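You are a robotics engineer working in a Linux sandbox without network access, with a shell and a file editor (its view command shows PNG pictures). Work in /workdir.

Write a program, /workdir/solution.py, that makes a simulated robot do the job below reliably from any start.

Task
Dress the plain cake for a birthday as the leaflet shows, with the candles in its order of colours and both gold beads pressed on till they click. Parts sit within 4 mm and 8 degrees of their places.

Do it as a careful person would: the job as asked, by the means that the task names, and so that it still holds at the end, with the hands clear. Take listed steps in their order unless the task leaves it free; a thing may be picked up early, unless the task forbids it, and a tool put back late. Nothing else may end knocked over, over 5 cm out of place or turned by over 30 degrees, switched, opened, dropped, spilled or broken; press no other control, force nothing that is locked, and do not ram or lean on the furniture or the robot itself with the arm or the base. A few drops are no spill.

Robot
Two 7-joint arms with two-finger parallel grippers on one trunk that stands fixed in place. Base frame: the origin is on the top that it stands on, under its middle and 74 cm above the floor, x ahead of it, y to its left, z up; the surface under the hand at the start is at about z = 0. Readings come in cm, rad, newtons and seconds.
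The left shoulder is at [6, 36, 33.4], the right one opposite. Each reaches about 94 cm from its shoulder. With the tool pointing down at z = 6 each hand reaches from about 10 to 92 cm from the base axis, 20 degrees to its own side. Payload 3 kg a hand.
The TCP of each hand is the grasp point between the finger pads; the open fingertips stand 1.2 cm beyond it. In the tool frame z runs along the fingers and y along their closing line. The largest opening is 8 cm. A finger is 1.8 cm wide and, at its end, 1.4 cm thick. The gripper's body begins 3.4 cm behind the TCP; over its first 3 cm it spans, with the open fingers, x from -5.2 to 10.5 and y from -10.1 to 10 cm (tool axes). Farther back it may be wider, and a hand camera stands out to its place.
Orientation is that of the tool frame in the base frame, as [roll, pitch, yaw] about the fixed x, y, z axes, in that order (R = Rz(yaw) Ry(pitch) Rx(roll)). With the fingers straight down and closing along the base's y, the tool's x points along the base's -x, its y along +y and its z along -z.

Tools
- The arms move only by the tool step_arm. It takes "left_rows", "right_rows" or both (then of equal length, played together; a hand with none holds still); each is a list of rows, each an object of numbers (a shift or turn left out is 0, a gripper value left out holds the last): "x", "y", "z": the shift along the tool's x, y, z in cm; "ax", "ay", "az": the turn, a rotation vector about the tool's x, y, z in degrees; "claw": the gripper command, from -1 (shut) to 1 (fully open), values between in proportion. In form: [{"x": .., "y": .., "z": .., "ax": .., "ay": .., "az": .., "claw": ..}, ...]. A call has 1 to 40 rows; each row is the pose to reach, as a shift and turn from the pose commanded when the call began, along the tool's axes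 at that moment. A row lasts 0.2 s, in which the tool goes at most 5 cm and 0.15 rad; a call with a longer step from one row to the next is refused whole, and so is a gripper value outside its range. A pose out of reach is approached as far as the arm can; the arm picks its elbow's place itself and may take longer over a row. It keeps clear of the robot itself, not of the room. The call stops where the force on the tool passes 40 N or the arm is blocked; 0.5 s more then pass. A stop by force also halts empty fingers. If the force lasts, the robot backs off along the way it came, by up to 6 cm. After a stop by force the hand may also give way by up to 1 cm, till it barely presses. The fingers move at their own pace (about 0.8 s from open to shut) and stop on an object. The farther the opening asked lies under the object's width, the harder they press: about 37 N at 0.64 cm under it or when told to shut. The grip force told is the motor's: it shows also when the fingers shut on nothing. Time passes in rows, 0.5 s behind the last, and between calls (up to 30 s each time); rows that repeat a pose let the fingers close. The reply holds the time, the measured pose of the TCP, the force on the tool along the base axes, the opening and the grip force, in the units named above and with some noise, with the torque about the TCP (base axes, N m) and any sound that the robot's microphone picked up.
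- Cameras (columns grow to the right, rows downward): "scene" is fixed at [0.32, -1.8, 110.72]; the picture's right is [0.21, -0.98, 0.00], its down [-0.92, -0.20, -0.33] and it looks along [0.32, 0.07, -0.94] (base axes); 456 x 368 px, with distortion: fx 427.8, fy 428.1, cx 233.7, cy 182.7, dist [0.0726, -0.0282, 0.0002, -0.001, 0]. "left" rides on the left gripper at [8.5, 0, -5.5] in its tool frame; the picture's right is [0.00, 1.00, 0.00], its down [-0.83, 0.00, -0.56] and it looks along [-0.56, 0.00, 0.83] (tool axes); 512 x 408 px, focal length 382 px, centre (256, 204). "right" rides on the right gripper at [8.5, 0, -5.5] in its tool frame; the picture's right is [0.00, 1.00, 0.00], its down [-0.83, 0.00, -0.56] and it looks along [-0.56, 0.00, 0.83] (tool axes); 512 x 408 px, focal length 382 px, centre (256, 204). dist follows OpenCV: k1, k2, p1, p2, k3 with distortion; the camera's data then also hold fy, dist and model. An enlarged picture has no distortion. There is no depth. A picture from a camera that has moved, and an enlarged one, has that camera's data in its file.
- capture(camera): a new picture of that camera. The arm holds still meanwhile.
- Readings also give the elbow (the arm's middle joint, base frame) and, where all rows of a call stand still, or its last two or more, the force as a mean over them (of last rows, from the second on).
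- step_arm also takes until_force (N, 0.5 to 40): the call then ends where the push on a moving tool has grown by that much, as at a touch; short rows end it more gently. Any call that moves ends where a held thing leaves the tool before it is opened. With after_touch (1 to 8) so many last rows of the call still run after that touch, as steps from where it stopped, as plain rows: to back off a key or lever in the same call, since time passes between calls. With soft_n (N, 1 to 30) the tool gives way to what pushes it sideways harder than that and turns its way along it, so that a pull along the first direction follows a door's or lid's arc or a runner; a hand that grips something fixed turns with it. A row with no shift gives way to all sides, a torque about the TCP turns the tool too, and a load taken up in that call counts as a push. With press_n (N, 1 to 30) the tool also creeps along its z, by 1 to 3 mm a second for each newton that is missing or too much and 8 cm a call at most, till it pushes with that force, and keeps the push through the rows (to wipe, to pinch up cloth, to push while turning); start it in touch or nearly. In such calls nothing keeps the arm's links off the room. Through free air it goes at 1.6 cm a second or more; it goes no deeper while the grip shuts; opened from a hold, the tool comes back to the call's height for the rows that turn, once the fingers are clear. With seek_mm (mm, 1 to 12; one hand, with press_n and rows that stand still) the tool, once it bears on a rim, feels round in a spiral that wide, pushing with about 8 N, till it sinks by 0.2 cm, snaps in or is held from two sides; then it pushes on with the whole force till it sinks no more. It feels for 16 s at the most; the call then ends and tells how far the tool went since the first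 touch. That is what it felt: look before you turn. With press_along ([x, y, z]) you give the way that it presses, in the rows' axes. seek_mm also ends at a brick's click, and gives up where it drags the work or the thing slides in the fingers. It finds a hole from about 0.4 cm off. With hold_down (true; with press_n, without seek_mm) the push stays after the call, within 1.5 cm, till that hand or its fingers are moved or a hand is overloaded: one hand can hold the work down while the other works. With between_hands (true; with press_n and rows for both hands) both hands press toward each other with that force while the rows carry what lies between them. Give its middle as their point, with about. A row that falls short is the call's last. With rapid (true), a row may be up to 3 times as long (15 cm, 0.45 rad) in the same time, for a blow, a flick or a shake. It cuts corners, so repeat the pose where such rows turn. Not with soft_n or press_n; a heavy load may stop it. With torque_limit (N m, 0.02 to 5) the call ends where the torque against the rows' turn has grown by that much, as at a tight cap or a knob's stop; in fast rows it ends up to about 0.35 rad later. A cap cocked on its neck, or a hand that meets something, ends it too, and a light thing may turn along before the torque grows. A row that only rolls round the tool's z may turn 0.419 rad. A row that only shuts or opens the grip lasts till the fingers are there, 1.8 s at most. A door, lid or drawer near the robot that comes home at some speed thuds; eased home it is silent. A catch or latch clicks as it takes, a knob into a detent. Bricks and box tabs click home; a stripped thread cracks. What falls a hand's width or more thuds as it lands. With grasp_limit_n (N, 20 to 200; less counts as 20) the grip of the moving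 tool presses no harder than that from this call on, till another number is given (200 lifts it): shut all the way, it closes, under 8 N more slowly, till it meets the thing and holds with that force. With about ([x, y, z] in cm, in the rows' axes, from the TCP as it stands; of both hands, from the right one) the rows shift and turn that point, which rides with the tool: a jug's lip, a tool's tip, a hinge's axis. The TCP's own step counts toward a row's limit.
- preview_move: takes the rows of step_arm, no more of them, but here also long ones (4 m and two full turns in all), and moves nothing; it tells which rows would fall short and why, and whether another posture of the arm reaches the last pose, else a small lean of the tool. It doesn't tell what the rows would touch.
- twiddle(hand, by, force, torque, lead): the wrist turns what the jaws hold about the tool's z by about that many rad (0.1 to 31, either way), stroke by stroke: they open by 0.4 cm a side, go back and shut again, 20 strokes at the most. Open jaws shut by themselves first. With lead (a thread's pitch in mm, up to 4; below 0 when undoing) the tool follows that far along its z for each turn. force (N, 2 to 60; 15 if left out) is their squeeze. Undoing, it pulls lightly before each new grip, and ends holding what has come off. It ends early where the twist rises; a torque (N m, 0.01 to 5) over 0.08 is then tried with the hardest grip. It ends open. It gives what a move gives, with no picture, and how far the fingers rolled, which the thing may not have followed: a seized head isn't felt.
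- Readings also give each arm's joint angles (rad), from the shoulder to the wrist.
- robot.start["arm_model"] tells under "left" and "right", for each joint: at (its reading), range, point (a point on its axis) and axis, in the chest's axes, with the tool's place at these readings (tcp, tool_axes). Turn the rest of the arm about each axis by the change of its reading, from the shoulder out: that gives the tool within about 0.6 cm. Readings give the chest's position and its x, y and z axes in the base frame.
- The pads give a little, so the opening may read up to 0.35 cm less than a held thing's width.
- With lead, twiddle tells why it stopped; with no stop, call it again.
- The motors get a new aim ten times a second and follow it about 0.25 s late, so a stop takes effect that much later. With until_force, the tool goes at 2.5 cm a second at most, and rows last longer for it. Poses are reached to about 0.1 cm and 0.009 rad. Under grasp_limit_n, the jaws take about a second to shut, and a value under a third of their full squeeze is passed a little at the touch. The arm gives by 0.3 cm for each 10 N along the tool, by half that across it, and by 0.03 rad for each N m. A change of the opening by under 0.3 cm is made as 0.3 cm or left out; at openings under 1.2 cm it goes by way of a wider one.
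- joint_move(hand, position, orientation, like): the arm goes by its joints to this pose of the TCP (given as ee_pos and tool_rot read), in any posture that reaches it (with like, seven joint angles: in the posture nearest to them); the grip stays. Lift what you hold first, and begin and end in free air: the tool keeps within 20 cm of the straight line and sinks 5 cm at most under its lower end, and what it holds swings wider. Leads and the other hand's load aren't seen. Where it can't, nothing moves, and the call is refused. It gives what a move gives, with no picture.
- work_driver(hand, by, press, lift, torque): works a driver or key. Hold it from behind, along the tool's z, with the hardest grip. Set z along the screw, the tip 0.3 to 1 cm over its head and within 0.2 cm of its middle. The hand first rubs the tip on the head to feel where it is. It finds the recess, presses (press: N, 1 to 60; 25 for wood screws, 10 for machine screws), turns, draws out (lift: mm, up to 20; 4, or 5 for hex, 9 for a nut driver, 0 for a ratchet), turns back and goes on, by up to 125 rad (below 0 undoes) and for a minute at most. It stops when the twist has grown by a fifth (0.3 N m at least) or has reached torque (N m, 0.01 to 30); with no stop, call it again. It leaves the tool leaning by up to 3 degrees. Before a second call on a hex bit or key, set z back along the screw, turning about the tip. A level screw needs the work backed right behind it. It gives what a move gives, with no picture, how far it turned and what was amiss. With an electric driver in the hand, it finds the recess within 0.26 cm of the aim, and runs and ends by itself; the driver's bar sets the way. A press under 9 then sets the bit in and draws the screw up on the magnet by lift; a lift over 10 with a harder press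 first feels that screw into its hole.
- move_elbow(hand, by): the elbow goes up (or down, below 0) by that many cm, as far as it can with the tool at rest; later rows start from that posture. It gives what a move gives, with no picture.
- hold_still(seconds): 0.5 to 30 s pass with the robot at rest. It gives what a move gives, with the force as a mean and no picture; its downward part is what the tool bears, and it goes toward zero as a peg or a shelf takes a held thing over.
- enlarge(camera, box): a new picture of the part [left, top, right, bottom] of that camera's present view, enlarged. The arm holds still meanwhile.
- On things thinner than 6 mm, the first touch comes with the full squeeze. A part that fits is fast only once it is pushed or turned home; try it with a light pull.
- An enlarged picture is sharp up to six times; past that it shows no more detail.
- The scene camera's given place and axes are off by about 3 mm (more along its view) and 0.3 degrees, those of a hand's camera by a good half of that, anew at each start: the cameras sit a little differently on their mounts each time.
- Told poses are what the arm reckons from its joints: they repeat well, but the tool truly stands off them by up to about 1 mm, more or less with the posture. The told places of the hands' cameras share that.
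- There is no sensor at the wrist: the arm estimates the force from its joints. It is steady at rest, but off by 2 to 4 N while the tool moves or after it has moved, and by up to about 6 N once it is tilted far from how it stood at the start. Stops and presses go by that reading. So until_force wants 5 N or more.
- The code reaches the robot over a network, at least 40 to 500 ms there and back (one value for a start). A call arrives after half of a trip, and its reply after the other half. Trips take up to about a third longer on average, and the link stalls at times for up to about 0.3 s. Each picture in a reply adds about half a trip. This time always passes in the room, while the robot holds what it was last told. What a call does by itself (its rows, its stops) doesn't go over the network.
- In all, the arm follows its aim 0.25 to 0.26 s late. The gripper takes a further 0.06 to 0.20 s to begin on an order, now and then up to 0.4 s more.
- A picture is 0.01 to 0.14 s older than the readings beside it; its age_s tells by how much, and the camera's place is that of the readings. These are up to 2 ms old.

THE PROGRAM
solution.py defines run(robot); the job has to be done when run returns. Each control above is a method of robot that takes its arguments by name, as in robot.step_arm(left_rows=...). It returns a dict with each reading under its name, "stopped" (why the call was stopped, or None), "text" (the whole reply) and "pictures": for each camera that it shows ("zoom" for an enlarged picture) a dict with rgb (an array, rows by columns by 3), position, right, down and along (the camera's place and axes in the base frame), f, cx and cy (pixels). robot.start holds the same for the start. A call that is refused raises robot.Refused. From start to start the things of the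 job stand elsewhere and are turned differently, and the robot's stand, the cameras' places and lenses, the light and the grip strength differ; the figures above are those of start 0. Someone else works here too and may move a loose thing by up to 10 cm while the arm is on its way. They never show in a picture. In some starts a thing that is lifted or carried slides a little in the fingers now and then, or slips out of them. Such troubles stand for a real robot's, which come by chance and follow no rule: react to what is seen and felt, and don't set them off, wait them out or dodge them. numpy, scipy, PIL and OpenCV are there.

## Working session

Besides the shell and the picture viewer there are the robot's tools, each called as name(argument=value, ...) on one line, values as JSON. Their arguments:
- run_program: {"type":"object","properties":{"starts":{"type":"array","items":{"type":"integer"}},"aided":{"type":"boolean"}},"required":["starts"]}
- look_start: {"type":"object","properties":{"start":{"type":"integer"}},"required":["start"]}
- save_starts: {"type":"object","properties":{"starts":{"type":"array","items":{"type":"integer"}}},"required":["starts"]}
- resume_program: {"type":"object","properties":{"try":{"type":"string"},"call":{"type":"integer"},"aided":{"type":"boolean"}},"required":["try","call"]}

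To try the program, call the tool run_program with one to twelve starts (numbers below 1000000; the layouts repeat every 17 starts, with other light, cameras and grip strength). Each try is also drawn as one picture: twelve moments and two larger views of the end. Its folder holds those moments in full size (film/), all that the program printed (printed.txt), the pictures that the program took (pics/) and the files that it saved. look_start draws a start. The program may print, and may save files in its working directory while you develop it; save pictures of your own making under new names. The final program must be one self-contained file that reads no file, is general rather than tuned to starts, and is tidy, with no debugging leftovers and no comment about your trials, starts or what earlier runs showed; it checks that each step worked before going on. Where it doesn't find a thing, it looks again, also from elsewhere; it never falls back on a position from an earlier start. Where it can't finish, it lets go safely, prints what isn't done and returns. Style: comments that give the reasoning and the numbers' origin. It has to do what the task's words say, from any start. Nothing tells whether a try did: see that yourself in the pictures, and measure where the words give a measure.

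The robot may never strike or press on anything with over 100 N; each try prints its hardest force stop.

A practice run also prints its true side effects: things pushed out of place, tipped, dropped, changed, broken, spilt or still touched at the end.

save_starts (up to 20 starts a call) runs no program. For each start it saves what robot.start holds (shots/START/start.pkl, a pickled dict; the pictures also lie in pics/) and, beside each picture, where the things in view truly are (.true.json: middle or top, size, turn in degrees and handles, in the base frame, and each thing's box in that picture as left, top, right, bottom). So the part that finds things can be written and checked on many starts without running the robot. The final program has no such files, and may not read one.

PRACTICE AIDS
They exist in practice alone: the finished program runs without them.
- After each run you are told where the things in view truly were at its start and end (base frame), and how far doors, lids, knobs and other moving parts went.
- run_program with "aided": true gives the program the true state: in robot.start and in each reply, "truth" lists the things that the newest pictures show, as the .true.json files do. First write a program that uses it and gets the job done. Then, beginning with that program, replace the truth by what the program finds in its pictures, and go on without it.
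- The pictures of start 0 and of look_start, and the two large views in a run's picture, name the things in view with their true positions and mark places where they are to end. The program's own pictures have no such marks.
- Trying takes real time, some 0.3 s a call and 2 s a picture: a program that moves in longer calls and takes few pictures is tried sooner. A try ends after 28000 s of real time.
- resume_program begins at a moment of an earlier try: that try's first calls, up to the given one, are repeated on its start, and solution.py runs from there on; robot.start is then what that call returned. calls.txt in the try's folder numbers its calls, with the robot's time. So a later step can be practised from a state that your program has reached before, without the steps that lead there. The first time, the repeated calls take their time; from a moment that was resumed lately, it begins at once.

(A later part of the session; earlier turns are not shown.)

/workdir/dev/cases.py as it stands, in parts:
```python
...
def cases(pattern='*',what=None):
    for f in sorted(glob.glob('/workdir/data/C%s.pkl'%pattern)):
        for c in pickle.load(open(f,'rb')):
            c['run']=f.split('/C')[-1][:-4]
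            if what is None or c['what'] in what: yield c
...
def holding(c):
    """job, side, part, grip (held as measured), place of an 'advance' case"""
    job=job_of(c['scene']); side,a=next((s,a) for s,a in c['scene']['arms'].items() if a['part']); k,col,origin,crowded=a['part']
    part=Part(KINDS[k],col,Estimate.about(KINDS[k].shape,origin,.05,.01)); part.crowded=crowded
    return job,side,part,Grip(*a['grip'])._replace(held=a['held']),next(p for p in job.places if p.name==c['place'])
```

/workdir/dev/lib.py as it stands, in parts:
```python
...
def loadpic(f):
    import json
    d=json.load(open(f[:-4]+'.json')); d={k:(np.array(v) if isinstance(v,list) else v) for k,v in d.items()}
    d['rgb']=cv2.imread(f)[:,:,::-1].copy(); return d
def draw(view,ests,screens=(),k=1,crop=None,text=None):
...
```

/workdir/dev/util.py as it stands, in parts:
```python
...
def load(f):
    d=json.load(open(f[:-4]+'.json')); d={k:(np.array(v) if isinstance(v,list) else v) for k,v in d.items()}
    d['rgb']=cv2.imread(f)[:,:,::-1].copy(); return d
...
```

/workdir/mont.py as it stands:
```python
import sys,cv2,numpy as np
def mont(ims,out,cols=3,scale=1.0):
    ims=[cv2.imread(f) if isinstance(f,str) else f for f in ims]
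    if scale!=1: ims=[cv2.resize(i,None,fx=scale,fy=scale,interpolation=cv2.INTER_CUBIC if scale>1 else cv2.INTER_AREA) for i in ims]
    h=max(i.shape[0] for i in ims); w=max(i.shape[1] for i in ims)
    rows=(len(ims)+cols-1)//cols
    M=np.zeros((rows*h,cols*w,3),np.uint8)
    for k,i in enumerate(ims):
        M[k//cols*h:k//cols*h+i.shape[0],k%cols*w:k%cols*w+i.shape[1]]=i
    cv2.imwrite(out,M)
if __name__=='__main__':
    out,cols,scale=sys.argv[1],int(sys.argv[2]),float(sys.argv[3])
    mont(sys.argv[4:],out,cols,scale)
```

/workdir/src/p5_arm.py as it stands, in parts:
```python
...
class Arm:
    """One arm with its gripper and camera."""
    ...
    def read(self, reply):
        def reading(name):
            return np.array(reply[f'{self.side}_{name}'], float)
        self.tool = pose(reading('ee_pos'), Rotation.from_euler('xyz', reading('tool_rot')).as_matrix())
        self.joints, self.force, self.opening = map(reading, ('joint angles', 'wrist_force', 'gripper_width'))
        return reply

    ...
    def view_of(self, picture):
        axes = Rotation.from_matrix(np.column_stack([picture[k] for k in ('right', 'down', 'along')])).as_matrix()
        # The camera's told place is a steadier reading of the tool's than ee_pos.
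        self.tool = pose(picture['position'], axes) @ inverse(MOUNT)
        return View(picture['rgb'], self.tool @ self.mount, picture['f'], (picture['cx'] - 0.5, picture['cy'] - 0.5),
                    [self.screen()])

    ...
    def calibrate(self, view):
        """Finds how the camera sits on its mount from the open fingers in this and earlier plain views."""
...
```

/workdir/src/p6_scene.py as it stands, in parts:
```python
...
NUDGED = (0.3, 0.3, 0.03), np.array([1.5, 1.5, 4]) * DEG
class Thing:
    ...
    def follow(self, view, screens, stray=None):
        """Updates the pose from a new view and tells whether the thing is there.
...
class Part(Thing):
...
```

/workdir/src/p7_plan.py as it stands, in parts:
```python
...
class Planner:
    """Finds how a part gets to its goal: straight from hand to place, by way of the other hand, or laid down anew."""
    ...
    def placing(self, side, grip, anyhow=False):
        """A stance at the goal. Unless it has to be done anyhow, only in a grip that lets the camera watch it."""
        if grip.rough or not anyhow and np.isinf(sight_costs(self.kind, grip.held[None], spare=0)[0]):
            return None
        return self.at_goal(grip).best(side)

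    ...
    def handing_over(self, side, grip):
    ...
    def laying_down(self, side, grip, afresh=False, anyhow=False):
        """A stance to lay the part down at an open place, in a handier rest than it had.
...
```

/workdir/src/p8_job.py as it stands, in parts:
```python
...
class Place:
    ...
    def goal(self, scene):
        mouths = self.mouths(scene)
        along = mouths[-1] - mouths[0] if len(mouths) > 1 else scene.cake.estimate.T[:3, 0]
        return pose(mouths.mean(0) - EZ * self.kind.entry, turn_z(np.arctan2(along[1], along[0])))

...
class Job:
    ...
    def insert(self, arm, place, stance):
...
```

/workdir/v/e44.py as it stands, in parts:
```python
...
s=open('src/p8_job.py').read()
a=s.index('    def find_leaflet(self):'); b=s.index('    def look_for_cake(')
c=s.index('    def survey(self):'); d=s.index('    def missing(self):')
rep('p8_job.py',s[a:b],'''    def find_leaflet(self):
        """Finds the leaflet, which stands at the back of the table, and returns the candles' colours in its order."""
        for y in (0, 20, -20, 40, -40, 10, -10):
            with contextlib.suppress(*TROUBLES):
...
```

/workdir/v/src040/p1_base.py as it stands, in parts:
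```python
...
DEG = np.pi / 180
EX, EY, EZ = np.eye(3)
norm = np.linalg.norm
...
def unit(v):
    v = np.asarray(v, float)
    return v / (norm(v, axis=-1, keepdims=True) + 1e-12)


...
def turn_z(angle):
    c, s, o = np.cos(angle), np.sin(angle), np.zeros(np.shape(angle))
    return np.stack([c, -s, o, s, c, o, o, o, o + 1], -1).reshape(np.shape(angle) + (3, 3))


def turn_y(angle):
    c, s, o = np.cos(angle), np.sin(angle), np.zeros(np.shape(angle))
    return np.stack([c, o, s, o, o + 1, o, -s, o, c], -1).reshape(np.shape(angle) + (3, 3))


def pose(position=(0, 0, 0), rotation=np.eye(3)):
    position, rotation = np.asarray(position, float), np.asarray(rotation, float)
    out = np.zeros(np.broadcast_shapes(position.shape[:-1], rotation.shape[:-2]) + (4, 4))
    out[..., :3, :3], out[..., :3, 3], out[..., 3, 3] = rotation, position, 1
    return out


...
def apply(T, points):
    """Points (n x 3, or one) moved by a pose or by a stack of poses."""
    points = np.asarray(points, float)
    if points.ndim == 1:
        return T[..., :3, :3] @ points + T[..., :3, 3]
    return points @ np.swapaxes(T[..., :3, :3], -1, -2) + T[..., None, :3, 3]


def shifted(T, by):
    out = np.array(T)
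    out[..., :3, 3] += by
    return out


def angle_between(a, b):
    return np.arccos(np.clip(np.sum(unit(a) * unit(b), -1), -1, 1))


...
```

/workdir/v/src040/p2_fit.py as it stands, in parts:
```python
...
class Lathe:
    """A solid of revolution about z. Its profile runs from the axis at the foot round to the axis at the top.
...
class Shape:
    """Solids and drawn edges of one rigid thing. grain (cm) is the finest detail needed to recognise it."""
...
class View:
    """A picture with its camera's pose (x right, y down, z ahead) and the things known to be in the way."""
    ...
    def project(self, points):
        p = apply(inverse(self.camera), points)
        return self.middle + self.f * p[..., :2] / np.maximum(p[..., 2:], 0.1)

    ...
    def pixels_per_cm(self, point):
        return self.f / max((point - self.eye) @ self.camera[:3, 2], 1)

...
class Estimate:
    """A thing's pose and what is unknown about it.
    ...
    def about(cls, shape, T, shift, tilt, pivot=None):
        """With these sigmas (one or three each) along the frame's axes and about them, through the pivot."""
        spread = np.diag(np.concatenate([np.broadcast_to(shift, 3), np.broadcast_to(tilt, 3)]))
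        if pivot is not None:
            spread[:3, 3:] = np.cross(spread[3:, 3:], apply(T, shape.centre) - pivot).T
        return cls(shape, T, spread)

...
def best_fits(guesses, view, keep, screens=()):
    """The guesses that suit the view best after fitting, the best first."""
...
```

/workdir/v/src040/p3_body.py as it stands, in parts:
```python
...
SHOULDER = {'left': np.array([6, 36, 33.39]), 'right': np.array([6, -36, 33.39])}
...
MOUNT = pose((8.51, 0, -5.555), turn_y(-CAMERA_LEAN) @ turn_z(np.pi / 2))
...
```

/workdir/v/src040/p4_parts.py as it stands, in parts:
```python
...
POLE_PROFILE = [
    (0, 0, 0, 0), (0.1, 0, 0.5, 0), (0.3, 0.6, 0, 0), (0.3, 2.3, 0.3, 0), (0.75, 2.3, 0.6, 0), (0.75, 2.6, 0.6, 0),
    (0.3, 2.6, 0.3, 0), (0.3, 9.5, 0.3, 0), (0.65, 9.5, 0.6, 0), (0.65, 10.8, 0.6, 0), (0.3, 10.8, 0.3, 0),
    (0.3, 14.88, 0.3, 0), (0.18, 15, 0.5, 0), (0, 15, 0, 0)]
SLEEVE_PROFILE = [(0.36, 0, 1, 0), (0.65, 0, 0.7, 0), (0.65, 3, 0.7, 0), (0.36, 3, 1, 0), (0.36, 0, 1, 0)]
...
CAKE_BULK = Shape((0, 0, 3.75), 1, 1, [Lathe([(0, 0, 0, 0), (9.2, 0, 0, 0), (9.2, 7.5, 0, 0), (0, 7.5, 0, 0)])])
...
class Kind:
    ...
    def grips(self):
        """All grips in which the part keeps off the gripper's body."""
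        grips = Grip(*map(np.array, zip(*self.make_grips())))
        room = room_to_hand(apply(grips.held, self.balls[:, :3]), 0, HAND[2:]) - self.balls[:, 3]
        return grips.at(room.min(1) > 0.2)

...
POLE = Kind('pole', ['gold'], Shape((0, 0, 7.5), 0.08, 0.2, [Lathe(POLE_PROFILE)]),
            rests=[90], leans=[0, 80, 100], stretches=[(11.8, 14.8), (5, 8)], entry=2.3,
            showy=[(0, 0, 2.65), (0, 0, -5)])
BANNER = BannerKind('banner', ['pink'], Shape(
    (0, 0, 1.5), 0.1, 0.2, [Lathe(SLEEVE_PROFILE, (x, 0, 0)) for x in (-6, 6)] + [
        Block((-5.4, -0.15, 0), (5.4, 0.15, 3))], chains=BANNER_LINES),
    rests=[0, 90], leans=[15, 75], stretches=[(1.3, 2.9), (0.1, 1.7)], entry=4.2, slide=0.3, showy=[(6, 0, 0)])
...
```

```bash
cd /workdir; cat > v/t41.py <<'EOF'
import sys; sys.path.insert(0,'/workdir/dev')
from cases import *
def first(run,place,what='advance'):
    for c in cases(run,[what]):
        if c['place']==place and any(a['part'] for a in c['scene']['arms'].values()): return c
def tell(name,f):
    t=time.time(); r=f(); print('  ',name,None if not r else (r.tool[:3,3],round(angle_between(r.tool[:3,2],-EZ)/DEG)) if isinstance(r,Stance) else 'yes',round(time.time()-t,1))
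for run in ('032_start13','030_start3','032_start4','030_start1','032_start16','029_start0'):
    c=first(run,'right pole')
    if c:
        job,side,part,grip,place=holding(c); print(run,'pole',side)
        for held in (POLE.grips.held[138],shifted(POLE.grips.held[138],(0.97,0,2.85))):
            g=grip._replace(held=held); pl=Planner(job.scene,part,place.goal(job.scene),[])
            print('  places',np.array(pl.open_places).tolist())
            tell('placing',lambda:pl.placing(side,g)); tell('hand',lambda:pl.handing_over(side,g)); tell('lay afresh',lambda:pl.laying_down(side,g,afresh=True)); tell('anyhow',lambda:pl.placing(side,g,True)); tell('lay anyhow',lambda:pl.laying_down(side,g,anyhow=True))
    c=first(run,'bead on the left pole')
    if c:
        job,side,part,grip,place=holding(c); print(run,'bead',side); part.crowded=False
        g=grip._replace(held=pose((0,0,0.97),turn_y(np.pi))); pl=Planner(job.scene,part,place.goal(job.scene),[])
        tell('lay',lambda:pl.laying_down(side,g)); tell('lay afresh',lambda:pl.laying_down(side,g,afresh=True));  tell('lay anyhow',lambda:pl.laying_down(side,g,anyhow=True))
EOF
python3 v/t41.py 2>&1 | cut -c1-170
```

```text
032_start13 pole right
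  places [[19.0, 9.0, 0.0], [19.0, -9.0, 0.0], [49.0, -45.0, 0.0], [31.0, -45.0, 0.0]]
   placing (array([39.215, -6.763, 18.316]), 20) 0.0
   hand None 0.3
   lay afresh None 0.0
   anyhow (array([39.215, -6.763, 18.316]), 20) 0.0
   lay anyhow (array([ 21.537, -13.359,   5.601]), 45) 0.4
  places [[19.0, 9.0, 0.0], [19.0, -9.0, 0.0], [49.0, -45.0, 0.0], [31.0, -45.0, 0.0]]
   placing None 0.0
   hand None 0.4
   lay afresh None 0.0
   anyhow (array([39.251, -6.816, 21.326]), 20) 0.0
   lay anyhow (array([19.025, -1.258,  6.937]), 51) 0.2
032_start13 bead right
   lay None 0.0
   lay afresh (array([19.  ,  9.  ,  1.57]), 0) 2.7
   lay anyhow (array([19.  ,  9.  ,  1.57]), 0) 2.7
030_start3 pole right
  places [[25.0, -45.0, 0.0], [37.0, -45.0, 0.0], [49.0, -45.0, 0.0], [19.0, -15.0, 0.0], [19.0, 3.0, 0.0]]
   placing (array([38.979,  2.524, 18.295]), 20) 0.0
   hand None 0.3
   lay afresh None 0.0
   anyhow (array([38.979,  2.524, 18.295]), 20) 0.0
   lay anyhow (array([ 30.044, -45.   ,   5.599]), 45) 0.2
  places [[25.0, -45.0, 0.0], [37.0, -45.0, 0.0], [49.0, -45.0, 0.0], [19.0, -15.0, 0.0], [19.0, 3.0, 0.0]]
   placing None 0.0
   hand None 0.3
   lay afresh None 0.0
   anyhow (array([39.041,  2.506, 21.305]), 20) 0.0
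   lay anyhow (array([ 31.696, -41.111,   6.933]), 48) 0.1
030_start3 bead left
   lay None 0.0
   lay afresh (array([ 19.  , -18.  ,   1.57]), 0) 0.2
   lay anyhow (array([ 19.  , -18.  ,   1.57]), 0) 0.1
032_start4 pole right
  places [[49.0, 45.0, 0.0], [49.0, -27.0, 0.0], [49.0, -39.0, 0.0], [37.0, -12.0, 0.0], [37.0, 6.0, 0.0]]
   placing (array([24.755, -8.466, 18.322]), 20) 0.0
   hand None 0.3
   lay afresh None 0.0
   anyhow (array([24.755, -8.466, 18.322]), 20) 0.0
   lay anyhow (array([44.623, 42.494,  5.601]), 45) 0.1
  places [[49.0, 45.0, 0.0], [49.0, -27.0, 0.0], [49.0, -39.0, 0.0], [37.0, -12.0, 0.0], [37.0, 6.0, 0.0]]
   placing None 0.0
   hand None 0.3
   lay afresh None 0.0
   anyhow (array([24.805, -8.425, 21.332]), 20) 0.0
   lay anyhow (array([42.292, 41.127,  6.929]), 45) 0.1
032_start4 bead left
   lay None 0.0
   lay afresh (array([49.  , 39.  ,  1.57]), 0) 0.1
   lay anyhow (array([49.  , 39.  ,  1.57]), 0) 0.1
030_start1 pole right
  places [[19.0, -18.0, 0.0], [19.0, -3.0, 0.0], [19.0, 18.0, 0.0], [49.0, 30.0, 0.0]]
   placing (array([ 40.883, -16.254,  18.317]), 20) 0.0
   hand None 0.3
   lay afresh None 0.0
   anyhow (array([ 40.883, -16.254,  18.317]), 20) 0.0
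   lay anyhow (array([21.522,  1.369,  5.599]), 45) 2.7
  places [[19.0, -18.0, 0.0], [19.0, -3.0, 0.0], [19.0, 18.0, 0.0], [49.0, 30.0, 0.0]]
   placing None 0.0
   hand None 0.4
   lay afresh None 0.0
   anyhow (array([ 40.947, -16.248,  21.327]), 20) 0.0
   lay anyhow (array([ 18.97 , -10.26 ,   6.941]), 53) 0.4
030_start1 bead right
   lay None 0.0
   lay afresh (array([19.  , -3.  ,  1.57]), 0) 2.9
   lay anyhow (array([19.  , -3.  ,  1.57]), 0) 2.7
032_start16 pole right
  places [[25.0, -45.0, 0.0], [49.0, -45.0, 0.0], [19.0, 18.0, 0.0], [19.0, -6.0, 0.0], [37.0, -45.0, 0.0]]
   placing (array([38.936,  1.598, 18.313]), 20) 0.0
   hand None 0.4
   lay afresh None 0.0
   anyhow (array([38.936,  1.598, 18.313]), 20) 0.0
   lay anyhow (array([ 30.044, -45.   ,   5.599]), 45) 0.3
  places [[25.0, -45.0, 0.0], [49.0, -45.0, 0.0], [19.0, 18.0, 0.0], [19.0, -6.0, 0.0], [37.0, -45.0, 0.0]]
   placing None 0.0
   hand None 0.3
   lay afresh None 0.0
   anyhow (array([38.997,  1.582, 21.323]), 20) 0.0
   lay anyhow (array([ 31.696, -41.111,   6.933]), 48) 0.1
032_start16 bead right
   lay None 0.0
   lay afresh (array([ 19.  , -15.  ,   1.57]), 0) 0.2
   lay anyhow (array([ 19.  , -15.  ,   1.57]), 0) 0.1
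```

```bash
cd /workdir; cat > v/c207.py <<'EOF'
import sys; sys.path.insert(0,'/workdir/dev')
from lib import *
P='/workdir/runs/040_start207/pics/'
def mkarm(side,names):
    a=Arm.__new__(Arm); a.side=side; a.mount,a.finger_views=MOUNT,[]; a.opening=8; a.part=None
    for n in names:
        v=a.view_of(loadpic(P+n+'.png')); a.plain=v; a.calibrate(v)
    return a
a=mkarm('left',['000_left','029_left','045_left','049_left'])
a.opening=1.62
ims=[]
ban=pose((39.2,14.3,16.0),turn_z(np.arctan2(-12,-0.3)))@pose(EX*6)
for n in ('210_zoom','287_zoom','292_zoom'):
    v=a.view_of(loadpic(P+n+'.png'))
    for dy in (-0.2,-0.1,0,0.1,0.2):
        T=pose((39.25,14.3+dy,5.2)) if n=='210_zoom' else pose((39.05,14.4+dy,5.2))
        g=Estimate.about(POLE.shape,T,(0.08,0.08,0.03),(.5*DEG,.5*DEG,0),pivot=T[:3,3]+EZ*2.3)
        f=best_fits([g],v,1,[(BANNER.shape,ban)])[0]
        print(n,dy,apply(f.T,EZ*15),round(f.support,2),round(f.evidence,2),round(f.exposed,1))
        im=draw(v,f,[(BANNER.shape,ban)],k=4); c=(v.project(T[:3,3]*(1,1,0)+EZ*19.8)*4).astype(int)
        im=np.pad(im,((200,200),(200,200),(0,0))); ims.append(im[c[1]:c[1]+400,c[0]+50:c[0]+350])
cv2.imwrite('/tmp/m.png',np.vstack([np.hstack(ims[i:i+5]) for i in (0,5,10)]))
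EOF
python3 v/c207.py
```

```text
210_zoom -0.2 [39.27  14.142 20.198] 0.32 -0.45 5.2
210_zoom -0.1 [39.261 14.181 20.2  ] 0.36 -0.25 5.7
210_zoom 0 [39.225 14.379 20.194] 0.69 1.07 3.9
210_zoom 0.1 [39.221 14.395 20.196] 0.69 1.23 4.4
210_zoom 0.2 [39.216 14.417 20.198] 0.68 1.19 4.4
287_zoom -0.2 [39.02  14.282 20.197] 0.31 -0.48 5.0
287_zoom -0.1 [39.07  14.412 20.193] 0.7 1.28 4.5
287_zoom 0 [39.076 14.424 20.195] 0.71 1.32 4.5
287_zoom 0.1 [39.082 14.434 20.197] 0.7 1.3 4.5
287_zoom 0.2 [39.089 14.45  20.199] 0.69 1.24 4.5
292_zoom -0.2 [39.051 14.448 20.204] 0.64 1.14 5.2
292_zoom -0.1 [39.057 14.463 20.202] 0.64 1.23 5.2
292_zoom 0 [39.062 14.473 20.201] 0.65 1.27 5.2
292_zoom 0.1 [39.067 14.484 20.199] 0.65 1.27 5.2
292_zoom 0.2 [39.072 14.493 20.196] 0.64 1.16 5.0
```

View /tmp/m.png

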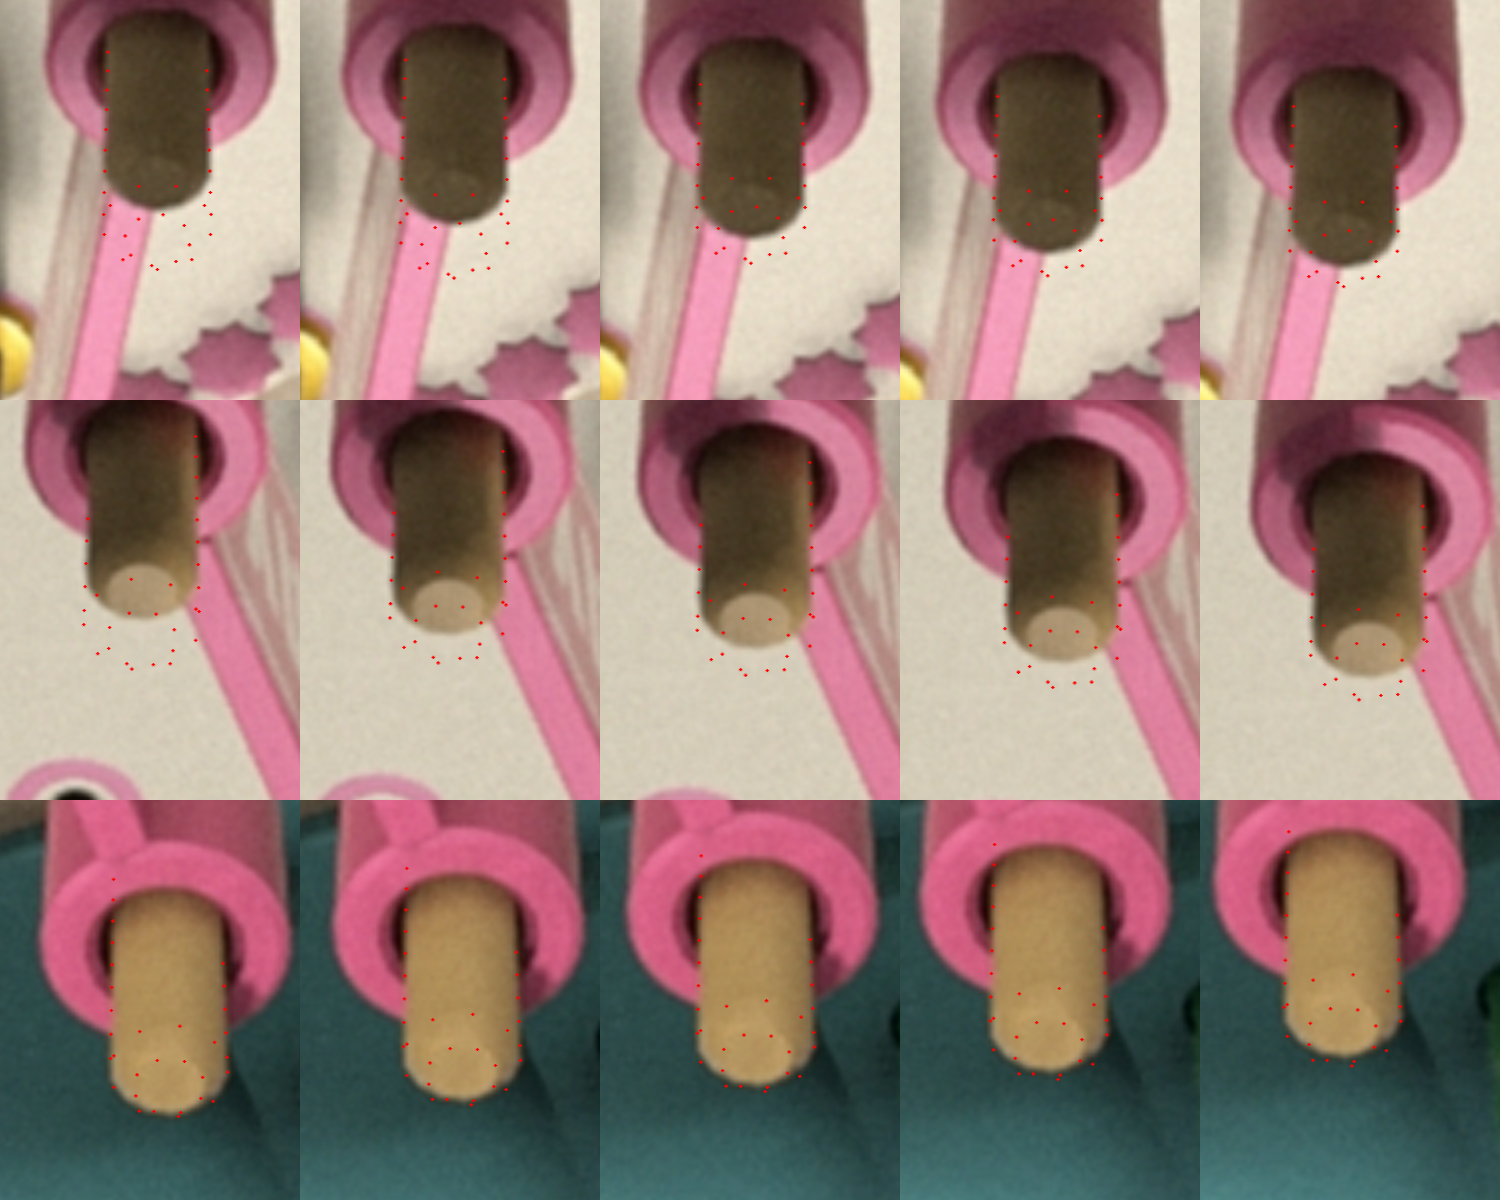

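```bash
cd /workdir; grep -n -A14 "===== bead on the left" runs/038_start0/log.txt | sed 's/  */ /g' | cut -c1-150 | tail -8; sed 's/  */ /g' runs/038_start0/log.txt | grep -B8 -m1 "press_bead" | cut -c1-150; cat > v/tips.py <<'EOF'
import sys,re; sys.path.insert(0,'/workdir/dev')
from lib import *
out=[]
for d in sorted(glob.glob('runs/03[68]_*')):
    L=open(d+'/log.txt').read().split('\n'); rec=pickle.load(open(d+'/rec.pkl','rb'))
    files=sorted([f for f in glob.glob(d+'/pics/*.png') if not os.path.basename(f).startswith('000')],key=lambda f:int(os.path.basename(f).split('_')[0]))
    calls=[i for i,r in enumerate(rec) if r[0] in('capture','enlarge') and not isinstance(r[2],str)]
    if len(files)!=len(calls): print(d,len(files),len(calls)); continue
    F=dict(zip(calls,files)); arms={}
    for side in SHOULDER:
        a=Arm.__new__(Arm); a.side=side; a.mount,a.finger_views=MOUNT,[]; a.opening=8; a.part=None
        for f in [d+'/pics/000_%s.png'%side]+[f for f in files[:30] if f.endswith(side+'.png')][:4]: a.calibrate(a.view_of(loadpic(f)))
        arms[side]=a
    place=None
    for i,l in enumerate(L):
        if '=====' in l: place=l.split('=====')[1].strip()
        if ' insert ' in l: side='left' if 'left' in l else 'right'; ins=True
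        if ' sits ' in l or ' pick ' in l: ins=False
        if 'follow pole True' in l and place and place.startswith(('bead','banner')) and ins:
            n=int(l.split()[0]); v=[np.array(x.split(),float) for x in re.findall(r'\[([^\]]*)\]',l)]
            a=arms[side]; a.opening=1.6 if place[:2]=='be' else 0.3; view=a.view_of(loadpic(F[n]))
            out.append(dict(run=d[5:],n=n,place=place,file=F[n],camera=view.camera,f=view.f,middle=view.middle,tool=a.tool,centre=v[1],prior=v[1]-v[0]))
pickle.dump(out,open('data/tips.pkl','wb')); print(len(out))
EOF
python3 v/tips.py
```

```text
101- 204 318 62 follow bead False d [0. 0. 0.] [ 20.47 -20.15 0.86] t0 s0.00 e0.0 err ?
102- 205 320 62 TROUBLE in pick the bead has moved
103- 205 320 62 pick bead
104- 205 320 62 study bead [ 20.47 -20.15 0.86] t0 s0.00 e0.0
105- 212 334 63 go_look -> right [ 23.3 -17.4 13.7] p34 y45
106- 213 334 63 TROUBLE in study the bead is no longer where it was
107- 217 340 63 go_look -> right [ 23.2 -17.3 32.6] p34 y45
108- 219 340 64 examine -> gold [ 18.05 -14.88 0. ] ['[ 18.04 -14.82 0.78] t1 s0.96 e3.8']
 233 366 67 follow bead True d [-0.01 0.02 0.01] [ 18.03 -14.87 0.87] t0 s0.63 e1.8 err [-0.07 -0.07 -0.03] t0
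 235 368 67 follow bead True d [ 0.02 -0. 0.01] [ 18.05 -14.87 0.88] t0 s0.63 e1.9 err [-0.05 -0.07 -0.02] t0
 237 372 67 shut_on -> 1.53 of 1.71
 240 376 67 insert left [40.1 0.4 20.9] p0 y-39
 244 381 68 see_load -> True s0.62 d[-0.02 0.02 -0.03] a0.1 err [ 0.01 -0.07 0.06] t1
 244 381 68 follow pole True d [ 0.1 -0.03 0.01] [40.01 0.38 12.68] t0 s0.65 e1.9 err [ 0.01 -0.12 -0.02] t0
 247 386 68 see_load -> True s0.51 d[-0.01 0.02 -0.02] a0.2 err [ 0.03 -0.04 0.05] t1
 264 406 68 HEARD heard: snap
 265 407 68 press_bead -> (True, np.float64(-0.03402308904010454))
runs/036_start10 0 164
runs/036_start11 0 148
runs/036_start14 0 148
runs/036_start15 0 162
runs/036_start16 0 145
runs/036_start2 0 154
runs/036_start4 0 678
runs/036_start7 0 149
runs/036_start9 0 152
66
```

```bash
cd /workdir; cat > v/tips2.py <<'EOF'
import sys,re; sys.path.insert(0,'/workdir/dev')
from lib import *
C=pickle.load(open('data/tips.pkl','rb'))
# add the bead presses of the final runs
for d in sorted(glob.glob('runs/040_*')):
    calls=[l.split()[3] for l in open(d+'/calls.txt')]
    files=sorted([f for f in glob.glob(d+'/pics/*.png') if not os.path.basename(f).startswith('000')],key=lambda f:int(os.path.basename(f).split('_')[0]))
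    pc=[i for i,c in enumerate(calls) if c in('capture','enlarge')]
    if len(pc)!=len(files): print(d,len(pc),len(files)); continue
    F=dict(zip(pc,files)); s=''.join(c[0] for c in calls); arms={}
    for side in SHOULDER:
        a=Arm.__new__(Arm); a.side=side; a.mount,a.finger_views=MOUNT,[]; a.opening=8; a.part=None
        for f in [d+'/pics/000_%s.png'%side]+[f for f in files[:30] if f.endswith(side+'.png')][:4]: a.calibrate(a.view_of(loadpic(f)))
        arms[side]=a
    for m in re.finditer('jhes+e(se)*s{11,}',s):
        f=F[m.start()+2]; 
        for side,a in arms.items():
            a.opening=1.6; view=a.view_of(loadpic(f)); t=a.tool.copy()
            if not 24<t[2,3]<30: continue
            # which arm: the one whose calibration suits the fingers is unknown here, so take the nearer mount by the bead's sideways place
            last=F[max(i for i in pc if i<m.end())]; a.view_of(loadpic(last)); c=apply(a.tool,EZ*0.6)
            C.append(dict(run=d[5:],n=m.start()+3,place='bead '+side,file=f,camera=view.camera,f=view.f,middle=view.middle,tool=t,centre=np.array([c[0],c[1],12.7]),prior=np.array([c[0],c[1],12.7]))); break
pickle.dump(C,open('data/tips2.pkl','wb')); print(len(C))
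EOF
python3 v/tips2.py
cat > v/tips3.py <<'EOF'
import sys,re; sys.path.insert(0,'/workdir/dev')
from lib import *
C=pickle.load(open('data/tips2.pkl','rb'))
SL=Lathe([(r,z,c,0.06) for r,z,c,_ in SLEEVE_PROFILE],(0,0,10.8))
END=Shape((0,0,14.5),0.06,0.06,[Lathe(POLE_PROFILE),SL])
BARE=Shape((0,0,14.5),0.06,0.06,[Lathe(POLE_PROFILE)])
def crop(view,p,m):
    c=view.project(p); k=m*view.pixels_per_cm(p); lo=np.maximum(c-k*np.array([1.25,1]),0).astype(int); hi=(c+k*np.array([1.25,1])).astype(int)
    return View(view.rgb[lo[1]:hi[1],lo[0]:hi[0]].copy(),view.camera,view.f,view.middle-lo)
rows=[]
for c in C:
    view=View(cv2.imread(c['file'])[:,:,::-1].copy(),c['camera'],c['f'],c['middle']); bead=c['place'][:2]=='be'
    T=pose(c['prior']-EZ*7.5); scr=[(Shape((0,0,12),1,1,[SL]),T)] if bead else []
    e=Estimate.about(POLE.shape,T,(0.08,0.08,0.03),np.array([.5,.5,.3])*DEG,pivot=T[:3,3]+EZ*2.3)
    p=Part(POLE,'gold',e); p.follow(view,scr,NUDGED); top=apply(p.estimate.T,EZ*15)
    v=crop(view,top,1.6)
    g=Estimate.about(END if bead else BARE,p.estimate.T,(0.2,0.2,0.02),0.)
    f=best_fits([g],v,1)[0]; t2=apply(f.T,EZ*15); ahead=unit((top-view.eye)*(1,1,0)); d=t2-top
    rows.append((abs(d@ahead),c,p,f,v,scr,'%s %d %s a%.2f x%.2f s%.2f/%.2f'%(c['run'][4:],c['n'],c['place'][:2],d@ahead,np.cross(ahead,d)[2],p.estimate.support,f.support)))
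for bead in (True,False):
    R=[r for r in rows if (r[1]['place'][:2]=='be')==bead]; R.sort(key=lambda r:-r[0])
    print(len(R),np.percentile([r[0] for r in R],[50,80,90,100]),np.percentile([r[3].support for r in R],[0,10,50]))
    ims=[]
    for _,c,p,f,v,scr,txt in R[:12 if bead else 6]:
        k=280/v.size[1]
        ims.append(np.vstack([cv2.resize(draw(v,e,s,k=k,text=txt),(300,240)) for e,s in ((p.estimate,scr),(f,[]))]))
    if bead: out=[np.hstack(ims[:6]),np.hstack(ims[6:])]
    else: out.append(np.hstack(ims))
cv2.imwrite('/tmp/m.png',np.vstack(out))
EOF
python3 v/tips3.py
```

```text
92
48 [0.059 0.121 0.155 0.684] [0.366 0.516 0.719]
44 [0.053 0.149 0.182 0.287] [0.497 0.6   0.726]
```

View /tmp/m.png

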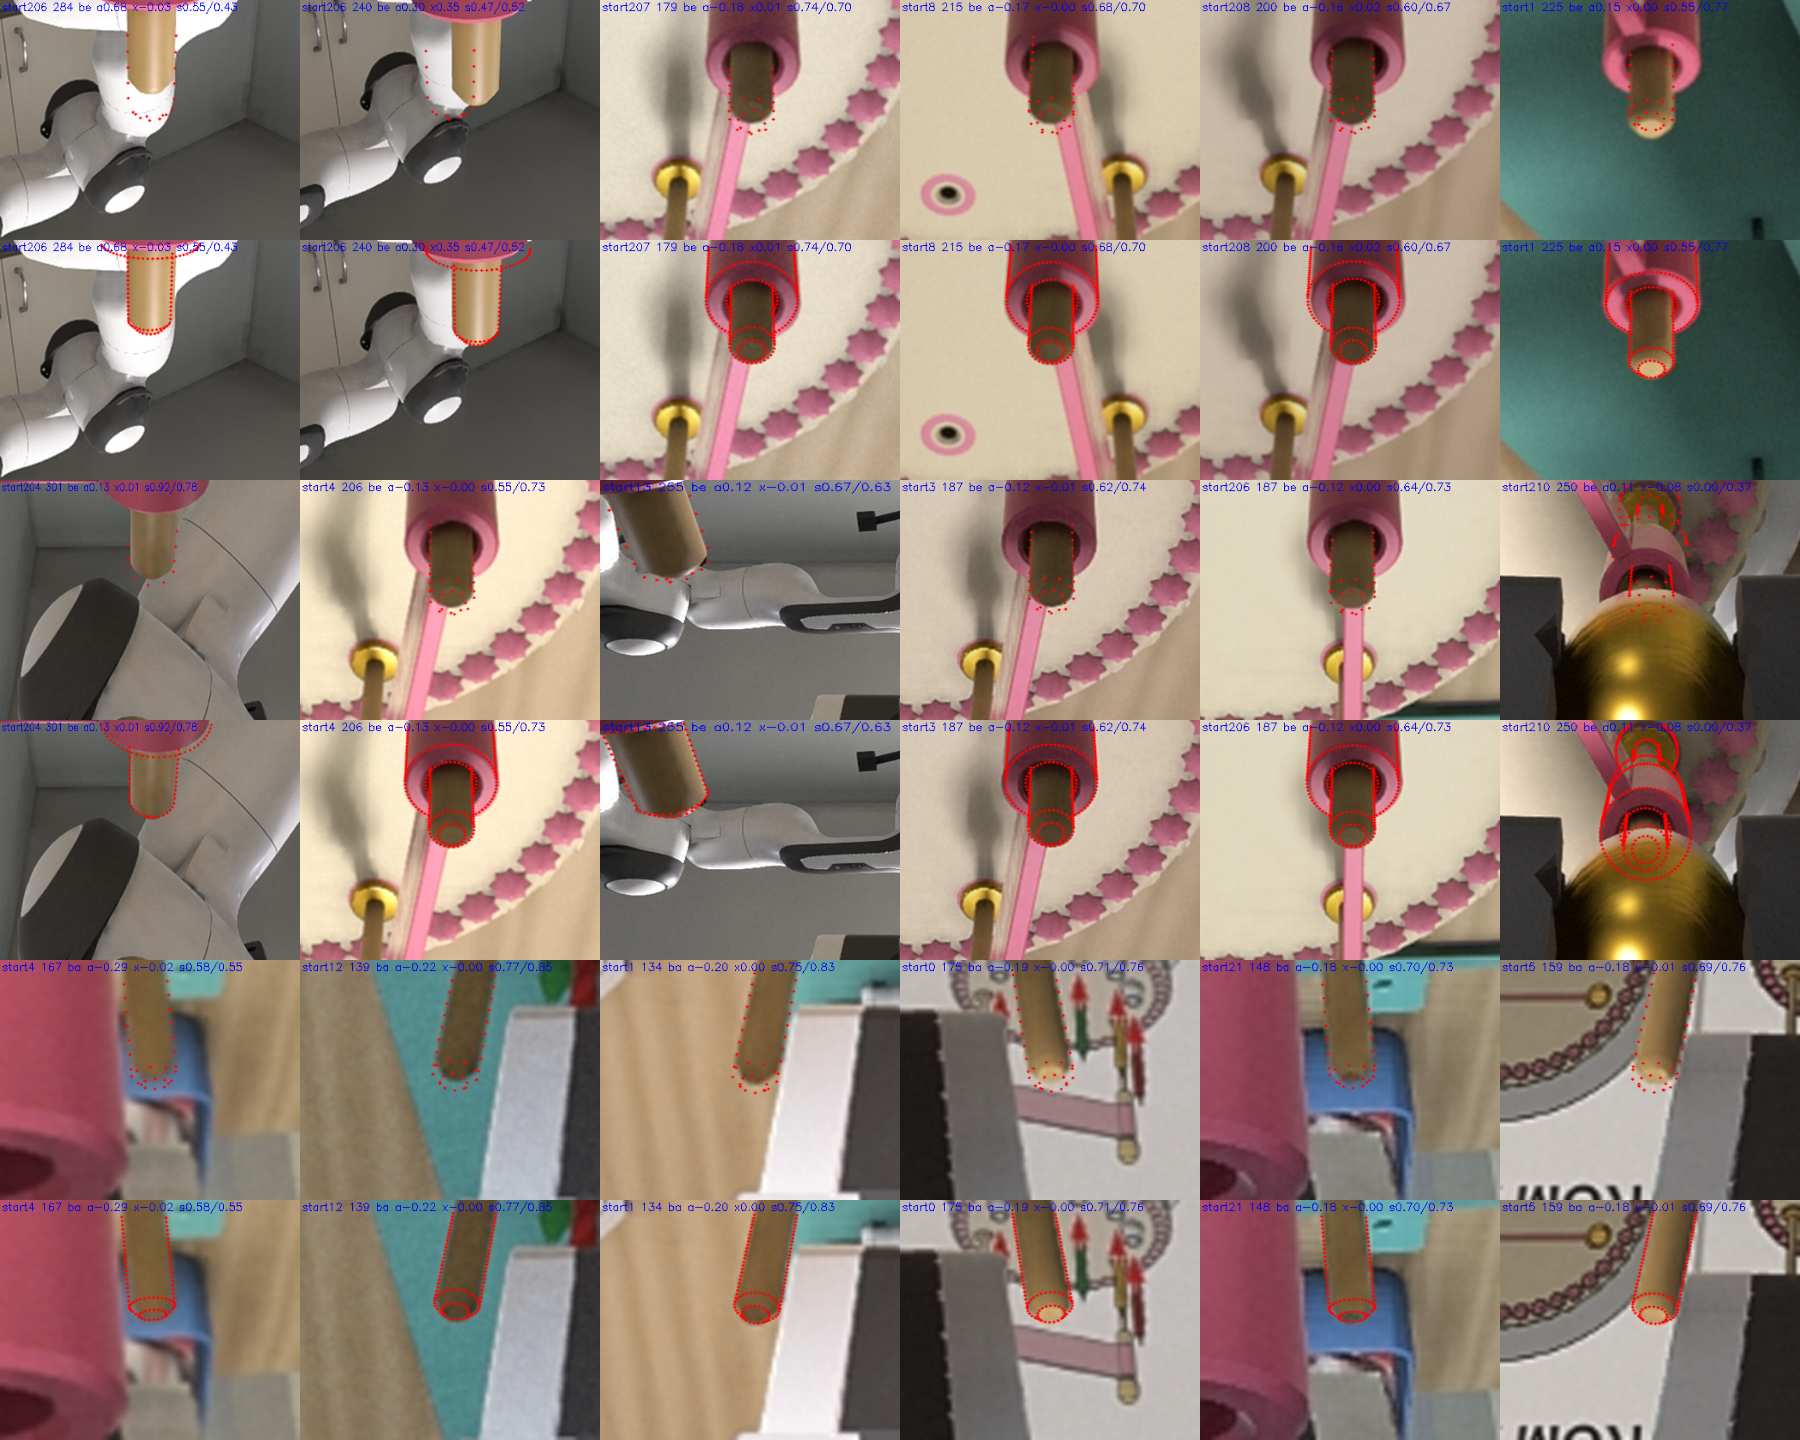

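```bash
cd /workdir; cat >> v/tips3.py <<'EOF'
import collections
by=collections.defaultdict(list)
for _,c,p,f,v,scr,txt in rows:
    top=apply(p.estimate.T,EZ*15); t2=apply(f.T,EZ*15); ahead=unit((top-v.eye)*(1,1,0)); d0=(t2-c['prior'])
    sl=angle_between(v.eye-t2,EZ)/DEG
    if c['run'].startswith('038'): by[c['run']].append('%s sl%.0f far%.0f a%+.2f rel%+.2f x%+.2f az%.0f'%(c['place'][:2]+c['place'][12:13],sl,norm(v.eye-t2),(t2-top)@ahead,d0@ahead,np.cross(ahead,d0)[2],np.arctan2(ahead[1],ahead[0])/DEG))
for k,v in by.items(): print(k); print('   '+'\n   '.join(v))
EOF
python3 v/tips3.py | cut -c1-100
```

```text
48 [0.059 0.121 0.155 0.684] [0.366 0.516 0.719]
44 [0.053 0.149 0.182 0.287] [0.497 0.6   0.726]
038_start0
   ba sl54 far19 a-0.16 rel+0.15 x-0.00 az-14
   ba sl23 far12 a-0.01 rel+0.08 x+0.00 az-53
   ba sl54 far19 a-0.19 rel-0.05 x+0.05 az13
   ba sl20 far12 a-0.00 rel+0.05 x+0.04 az50
   bel sl33 far15 a-0.04 rel+0.12 x+0.05 az-41
   ber sl133 far6 a-0.02 rel+0.01 x+0.03 az90
038_start1
   ba sl52 far19 a-0.20 rel-0.01 x-0.06 az75
   ba sl21 far12 a-0.02 rel+0.03 x-0.07 az32
   ba sl52 far19 a-0.08 rel-0.10 x+0.00 az103
   ba sl19 far12 a-0.03 rel-0.04 x+0.04 az144
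   bel sl34 far14 a-0.07 rel-0.12 x-0.01 az160
   ber sl50 far13 a+0.15 rel+0.08 x-0.02 az-110
038_start12
   ba sl53 far18 a-0.22 rel-0.16 x-0.07 az79
   ba sl22 far12 a-0.01 rel-0.03 x-0.04 az37
   ba sl53 far19 a-0.17 rel-0.09 x+0.00 az106
   ba sl21 far12 a-0.03 rel-0.00 x+0.04 az145
   bel sl29 far15 a-0.04 rel-0.11 x+0.15 az-65
   ber sl17 far16 a+0.00 rel-0.25 x-0.13 az52
038_start13
   ba sl54 far18 a-0.15 rel-0.04 x-0.03 az75
   ba sl22 far12 a-0.02 rel+0.02 x-0.01 az32
   ba sl53 far19 a-0.08 rel-0.07 x-0.01 az103
   ba sl20 far12 a-0.03 rel-0.01 x+0.01 az143
   bel sl121 far5 a+0.12 rel+0.21 x+0.01 az-121
   ber sl30 far14 a-0.02 rel-0.28 x+0.19 az101
038_start21
   ba sl67 far21 a-0.08 rel+0.30 x-0.05 az72
   ba sl44 far11 a-0.05 rel+0.07 x-0.08 az54
   ba sl67 far21 a-0.18 rel+0.01 x+0.02 az93
   ba sl43 far11 a-0.03 rel-0.01 x+0.01 az107
   bel sl44 far14 a-0.09 rel-0.03 x-0.02 az-166
   ber sl37 far14 a-0.02 rel+0.01 x+0.01 az-66
038_start3
   ba sl22 far12 a-0.02 rel+0.09 x+0.00 az-145
   ba sl54 far18 a-0.09 rel+0.07 x+0.05 az-103
   ba sl21 far12 a-0.01 rel+0.07 x+0.01 az-35
   ba sl54 far18 a-0.08 rel+0.02 x+0.04 az-76
   bel sl36 far14 a-0.12 rel+0.02 x-0.05 az-80
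   ber sl37 far14 a-0.09 rel-0.08 x+0.12 az121
038_start38
   ba sl68 far21 a-0.03 rel+0.38 x-0.01 az71
   ba sl45 far11 a-0.01 rel+0.06 x+0.09 az54
   ba sl68 far21 a-0.12 rel+0.09 x+0.06 az92
   ba sl44 far11 a-0.00 rel+0.10 x+0.09 az108
   bel sl38 far14 a-0.05 rel+0.03 x-0.03 az-107
   ber sl38 far14 a-0.03 rel-0.01 x+0.02 az-88
038_start4
   ba sl68 far21 a-0.07 rel+0.22 x-0.09 az71
   ba sl45 far11 a-0.05 rel+0.04 x-0.05 az54
   ba sl68 far21 a-0.29 rel-0.12 x+0.03 az92
   ba sl44 far11 a-0.06 rel-0.05 x+0.07 az107
   bel sl37 far14 a-0.13 rel-0.01 x+0.09 az-86
038_start5
   ba sl52 far19 a-0.18 rel-0.05 x-0.04 az-15
   ba sl21 far13 a-0.01 rel-0.01 x-0.05 az-55
   ba sl52 far19 a-0.15 rel-0.02 x+0.03 az12
   ba sl20 far13 a-0.00 rel+0.04 x+0.04 az51
   bel sl37 far14 a-0.04 rel+0.11 x+0.02 az-152
   ber sl10 far16 a-0.01 rel-0.15 x+0.11 az37
   ber sl10 far16 a-0.00 rel-0.00 x+0.13 az72
038_start6
   ba sl56 far18 a-0.12 rel+0.03 x-0.02 az177
   ba sl22 far11 a-0.01 rel+0.01 x-0.03 az133
   ba sl55 far18 a-0.14 rel+0.01 x+0.00 az-155
   ba sl22 far11 a-0.03 rel+0.03 x+0.02 az-109
   bel sl43 far13 a-0.05 rel-0.08 x+0.11 az160
   ber sl10 far16 a+0.04 rel+0.04 x-0.01 az-3
038_start8
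   ba sl22 far11 a-0.01 rel+0.03 x+0.09 az-141
   ba sl55 far18 a-0.13 rel+0.11 x+0.16 az-99
   ba sl23 far11 a-0.01 rel+0.08 x+0.02 az-29
   ba sl55 far18 a-0.09 rel-0.00 x+0.13 az-72
   bel sl37 far14 a-0.17 rel+0.02 x+0.09 az-97
   ber sl31 far14 a-0.03 rel-0.10 x+0.02 az86
```

```bash
cd /workdir; cat > v/tips4.py <<'EOF'
exec(open('v/tips3.py').read().split('rows=[]')[0])
X=[];seen=set()
for c in C:
    if not c['run'].startswith('038'): continue
    view=View(cv2.imread(c['file'])[:,:,::-1].copy(),c['camera'],c['f'],c['middle']); bead=c['place'][:2]=='be'
    key=(c['run'],c['place'],tuple(np.round(c['prior'][:2]/3)))
    first=not any(k[0]==key[0] and k[1]==key[1] and norm(k[2]-c['prior'])<1 for k in [(a,b,np.array(p)) for a,b,p in seen])
    seen.add((c['run'],c['place'],tuple(c['prior'])))
    if not first and not bead: continue
    T=pose((*c['prior'][:2],5.2)); top=apply(T,EZ*15); sl=angle_between(view.eye-top,EZ)
    if sl>80*DEG: continue
    f=best_fits([Estimate.about(END if bead else BARE,T,(0.2,0.2,0.001),0.)],crop(view,top,1.6),1)[0]
    ahead=unit((top-view.eye)*(1,1,0)); d=f.T[:3,3]-T[:3,3]
    scr=[(Shape((0,0,12),1,1,[SL]),T)] if bead else []
    p=Part(POLE,'gold',Estimate.about(POLE.shape,T,(0.08,0.08,0.03),np.array([.5,.5,.3])*DEG,pivot=T[:3,3]+EZ*2.3)); p.follow(view,scr,NUDGED); w=apply(p.estimate.T,EZ*15)-top
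    X.append((bead,np.tan(sl),d@ahead,np.cross(ahead,d)[2],w@ahead,w[2]))
X=np.array(X)
for b in (0,1):
    x=X[X[:,0]==b]
    for lo,hi in ((0,.6),(.6,1.1),(1.1,1.8),(1.8,9)):
        y=x[(x[:,1]>lo)&(x[:,1]<=hi)]
        if len(y): print(b,len(y),'tan %.2f'%y[:,1].mean(),'tip ahead %.2f+-%.2f  side sd %.2f | whole ahead %.2f+-%.2f dz %.2f'%(y[:,2].mean(),y[:,2].std(),y[:,3].std(),y[:,4].mean(),y[:,4].std(),y[:,5].mean()))
EOF
python3 v/tips4.py
```

```text
0 8 tan 0.40 tip ahead 0.02+-0.03  side sd 0.04 | whole ahead 0.04+-0.04 dz -0.01
0 3 tan 0.99 tip ahead 0.06+-0.03  side sd 0.07 | whole ahead 0.09+-0.03 dz 0.00
0 8 tan 1.37 tip ahead 0.01+-0.07  side sd 0.07 | whole ahead 0.16+-0.05 dz 0.01
0 3 tan 2.41 tip ahead 0.23+-0.02  side sd 0.04 | whole ahead 0.34+-0.03 dz 0.00
1 5 tan 0.28 tip ahead -0.09+-0.10  side sd 0.10 | whole ahead -0.09+-0.10 dz -0.01
1 14 tan 0.75 tip ahead -0.03+-0.10  side sd 0.06 | whole ahead 0.04+-0.11 dz -0.00
1 1 tan 1.16 tip ahead 0.14+-0.00  side sd 0.00 | whole ahead -0.05+-0.00 dz 0.01
```

```bash
cd /workdir; cat > v/tips5.py <<'EOF'
exec(open('v/tips3.py').read().split('rows=[]')[0])
V=[]
for c in C:
    if c['place'][:2]=='ba':
        view=View(cv2.imread(c['file'])[:,:,::-1].copy(),c['camera'],c['f'],c['middle']); V.append((view,c))
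V=V[::2][:11]+V[1::2][:11]
def score(c0=9.5,c1=10.8,cr=.65,f0=2.3,f1=2.6,fr=.75,top=15,ch=0.0):
    prof=[(0,0,0,0),(0.1,0,.5,0),(.3,.6,0,0),(.3,f0,.3,0),(fr,f0,.6,0),(fr,f1,.6,0),(.3,f1,.3,0),(.3,c0,.3,0),(cr,c0,.6,0),(cr,c1,.6,0),(.3,c1,.3,0),(.3,top-.12,.3,0),(.18,top,.5,0),(0,top,0,0)]
    S=Shape((0,0,7.5),.08,.2,[Lathe(prof)]); out=[]
    for v,c in V:
        T=pose((*c['prior'][:2],5.2)); f=best_fits([Estimate.about(S,T,(0.1,0.1,0.07),np.array([.6,.6,.3])*DEG,pivot=T[:3,3]+EZ*2.3)],v,1,[(CAKE_BULK,pose((*c['prior'][:2],0)))])[0]
        ahead=unit((f.centre-v.eye)*(1,1,0)); out.append((f.support,(apply(f.T,EZ*15)-T[:3,3])@ahead))
    return np.mean(out,0)
print('base',score())
for k,vs in dict(c0=(9.4,9.6,9.7),c1=(10.7,10.9,11.),cr=(.6,.7),f1=(2.5,2.7),top=(14.8,14.9,15.1)).items():
    print(k,[(v,score(**{k:v}).round(3).tolist()) for v in vs])
EOF
python3 v/tips5.py
```

```text
base [0.733 0.047]
c0 [(9.4, [0.716, 0.036]), (9.6, [0.749, 0.035]), (9.7, [0.744, 0.013])]
c1 [(10.7, [0.729, 0.077]), (10.9, [0.709, 0.016]), (11.0, [0.67, 0.009])]
cr [(0.6, [0.709, 0.016]), (0.7, [0.576, 0.053])]
f1 [(2.5, [0.738, 0.046]), (2.7, [0.725, 0.047])]
top [(14.8, [0.718, 0.088]), (14.9, [0.738, 0.08]), (15.1, [0.712, 0.042])]
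```

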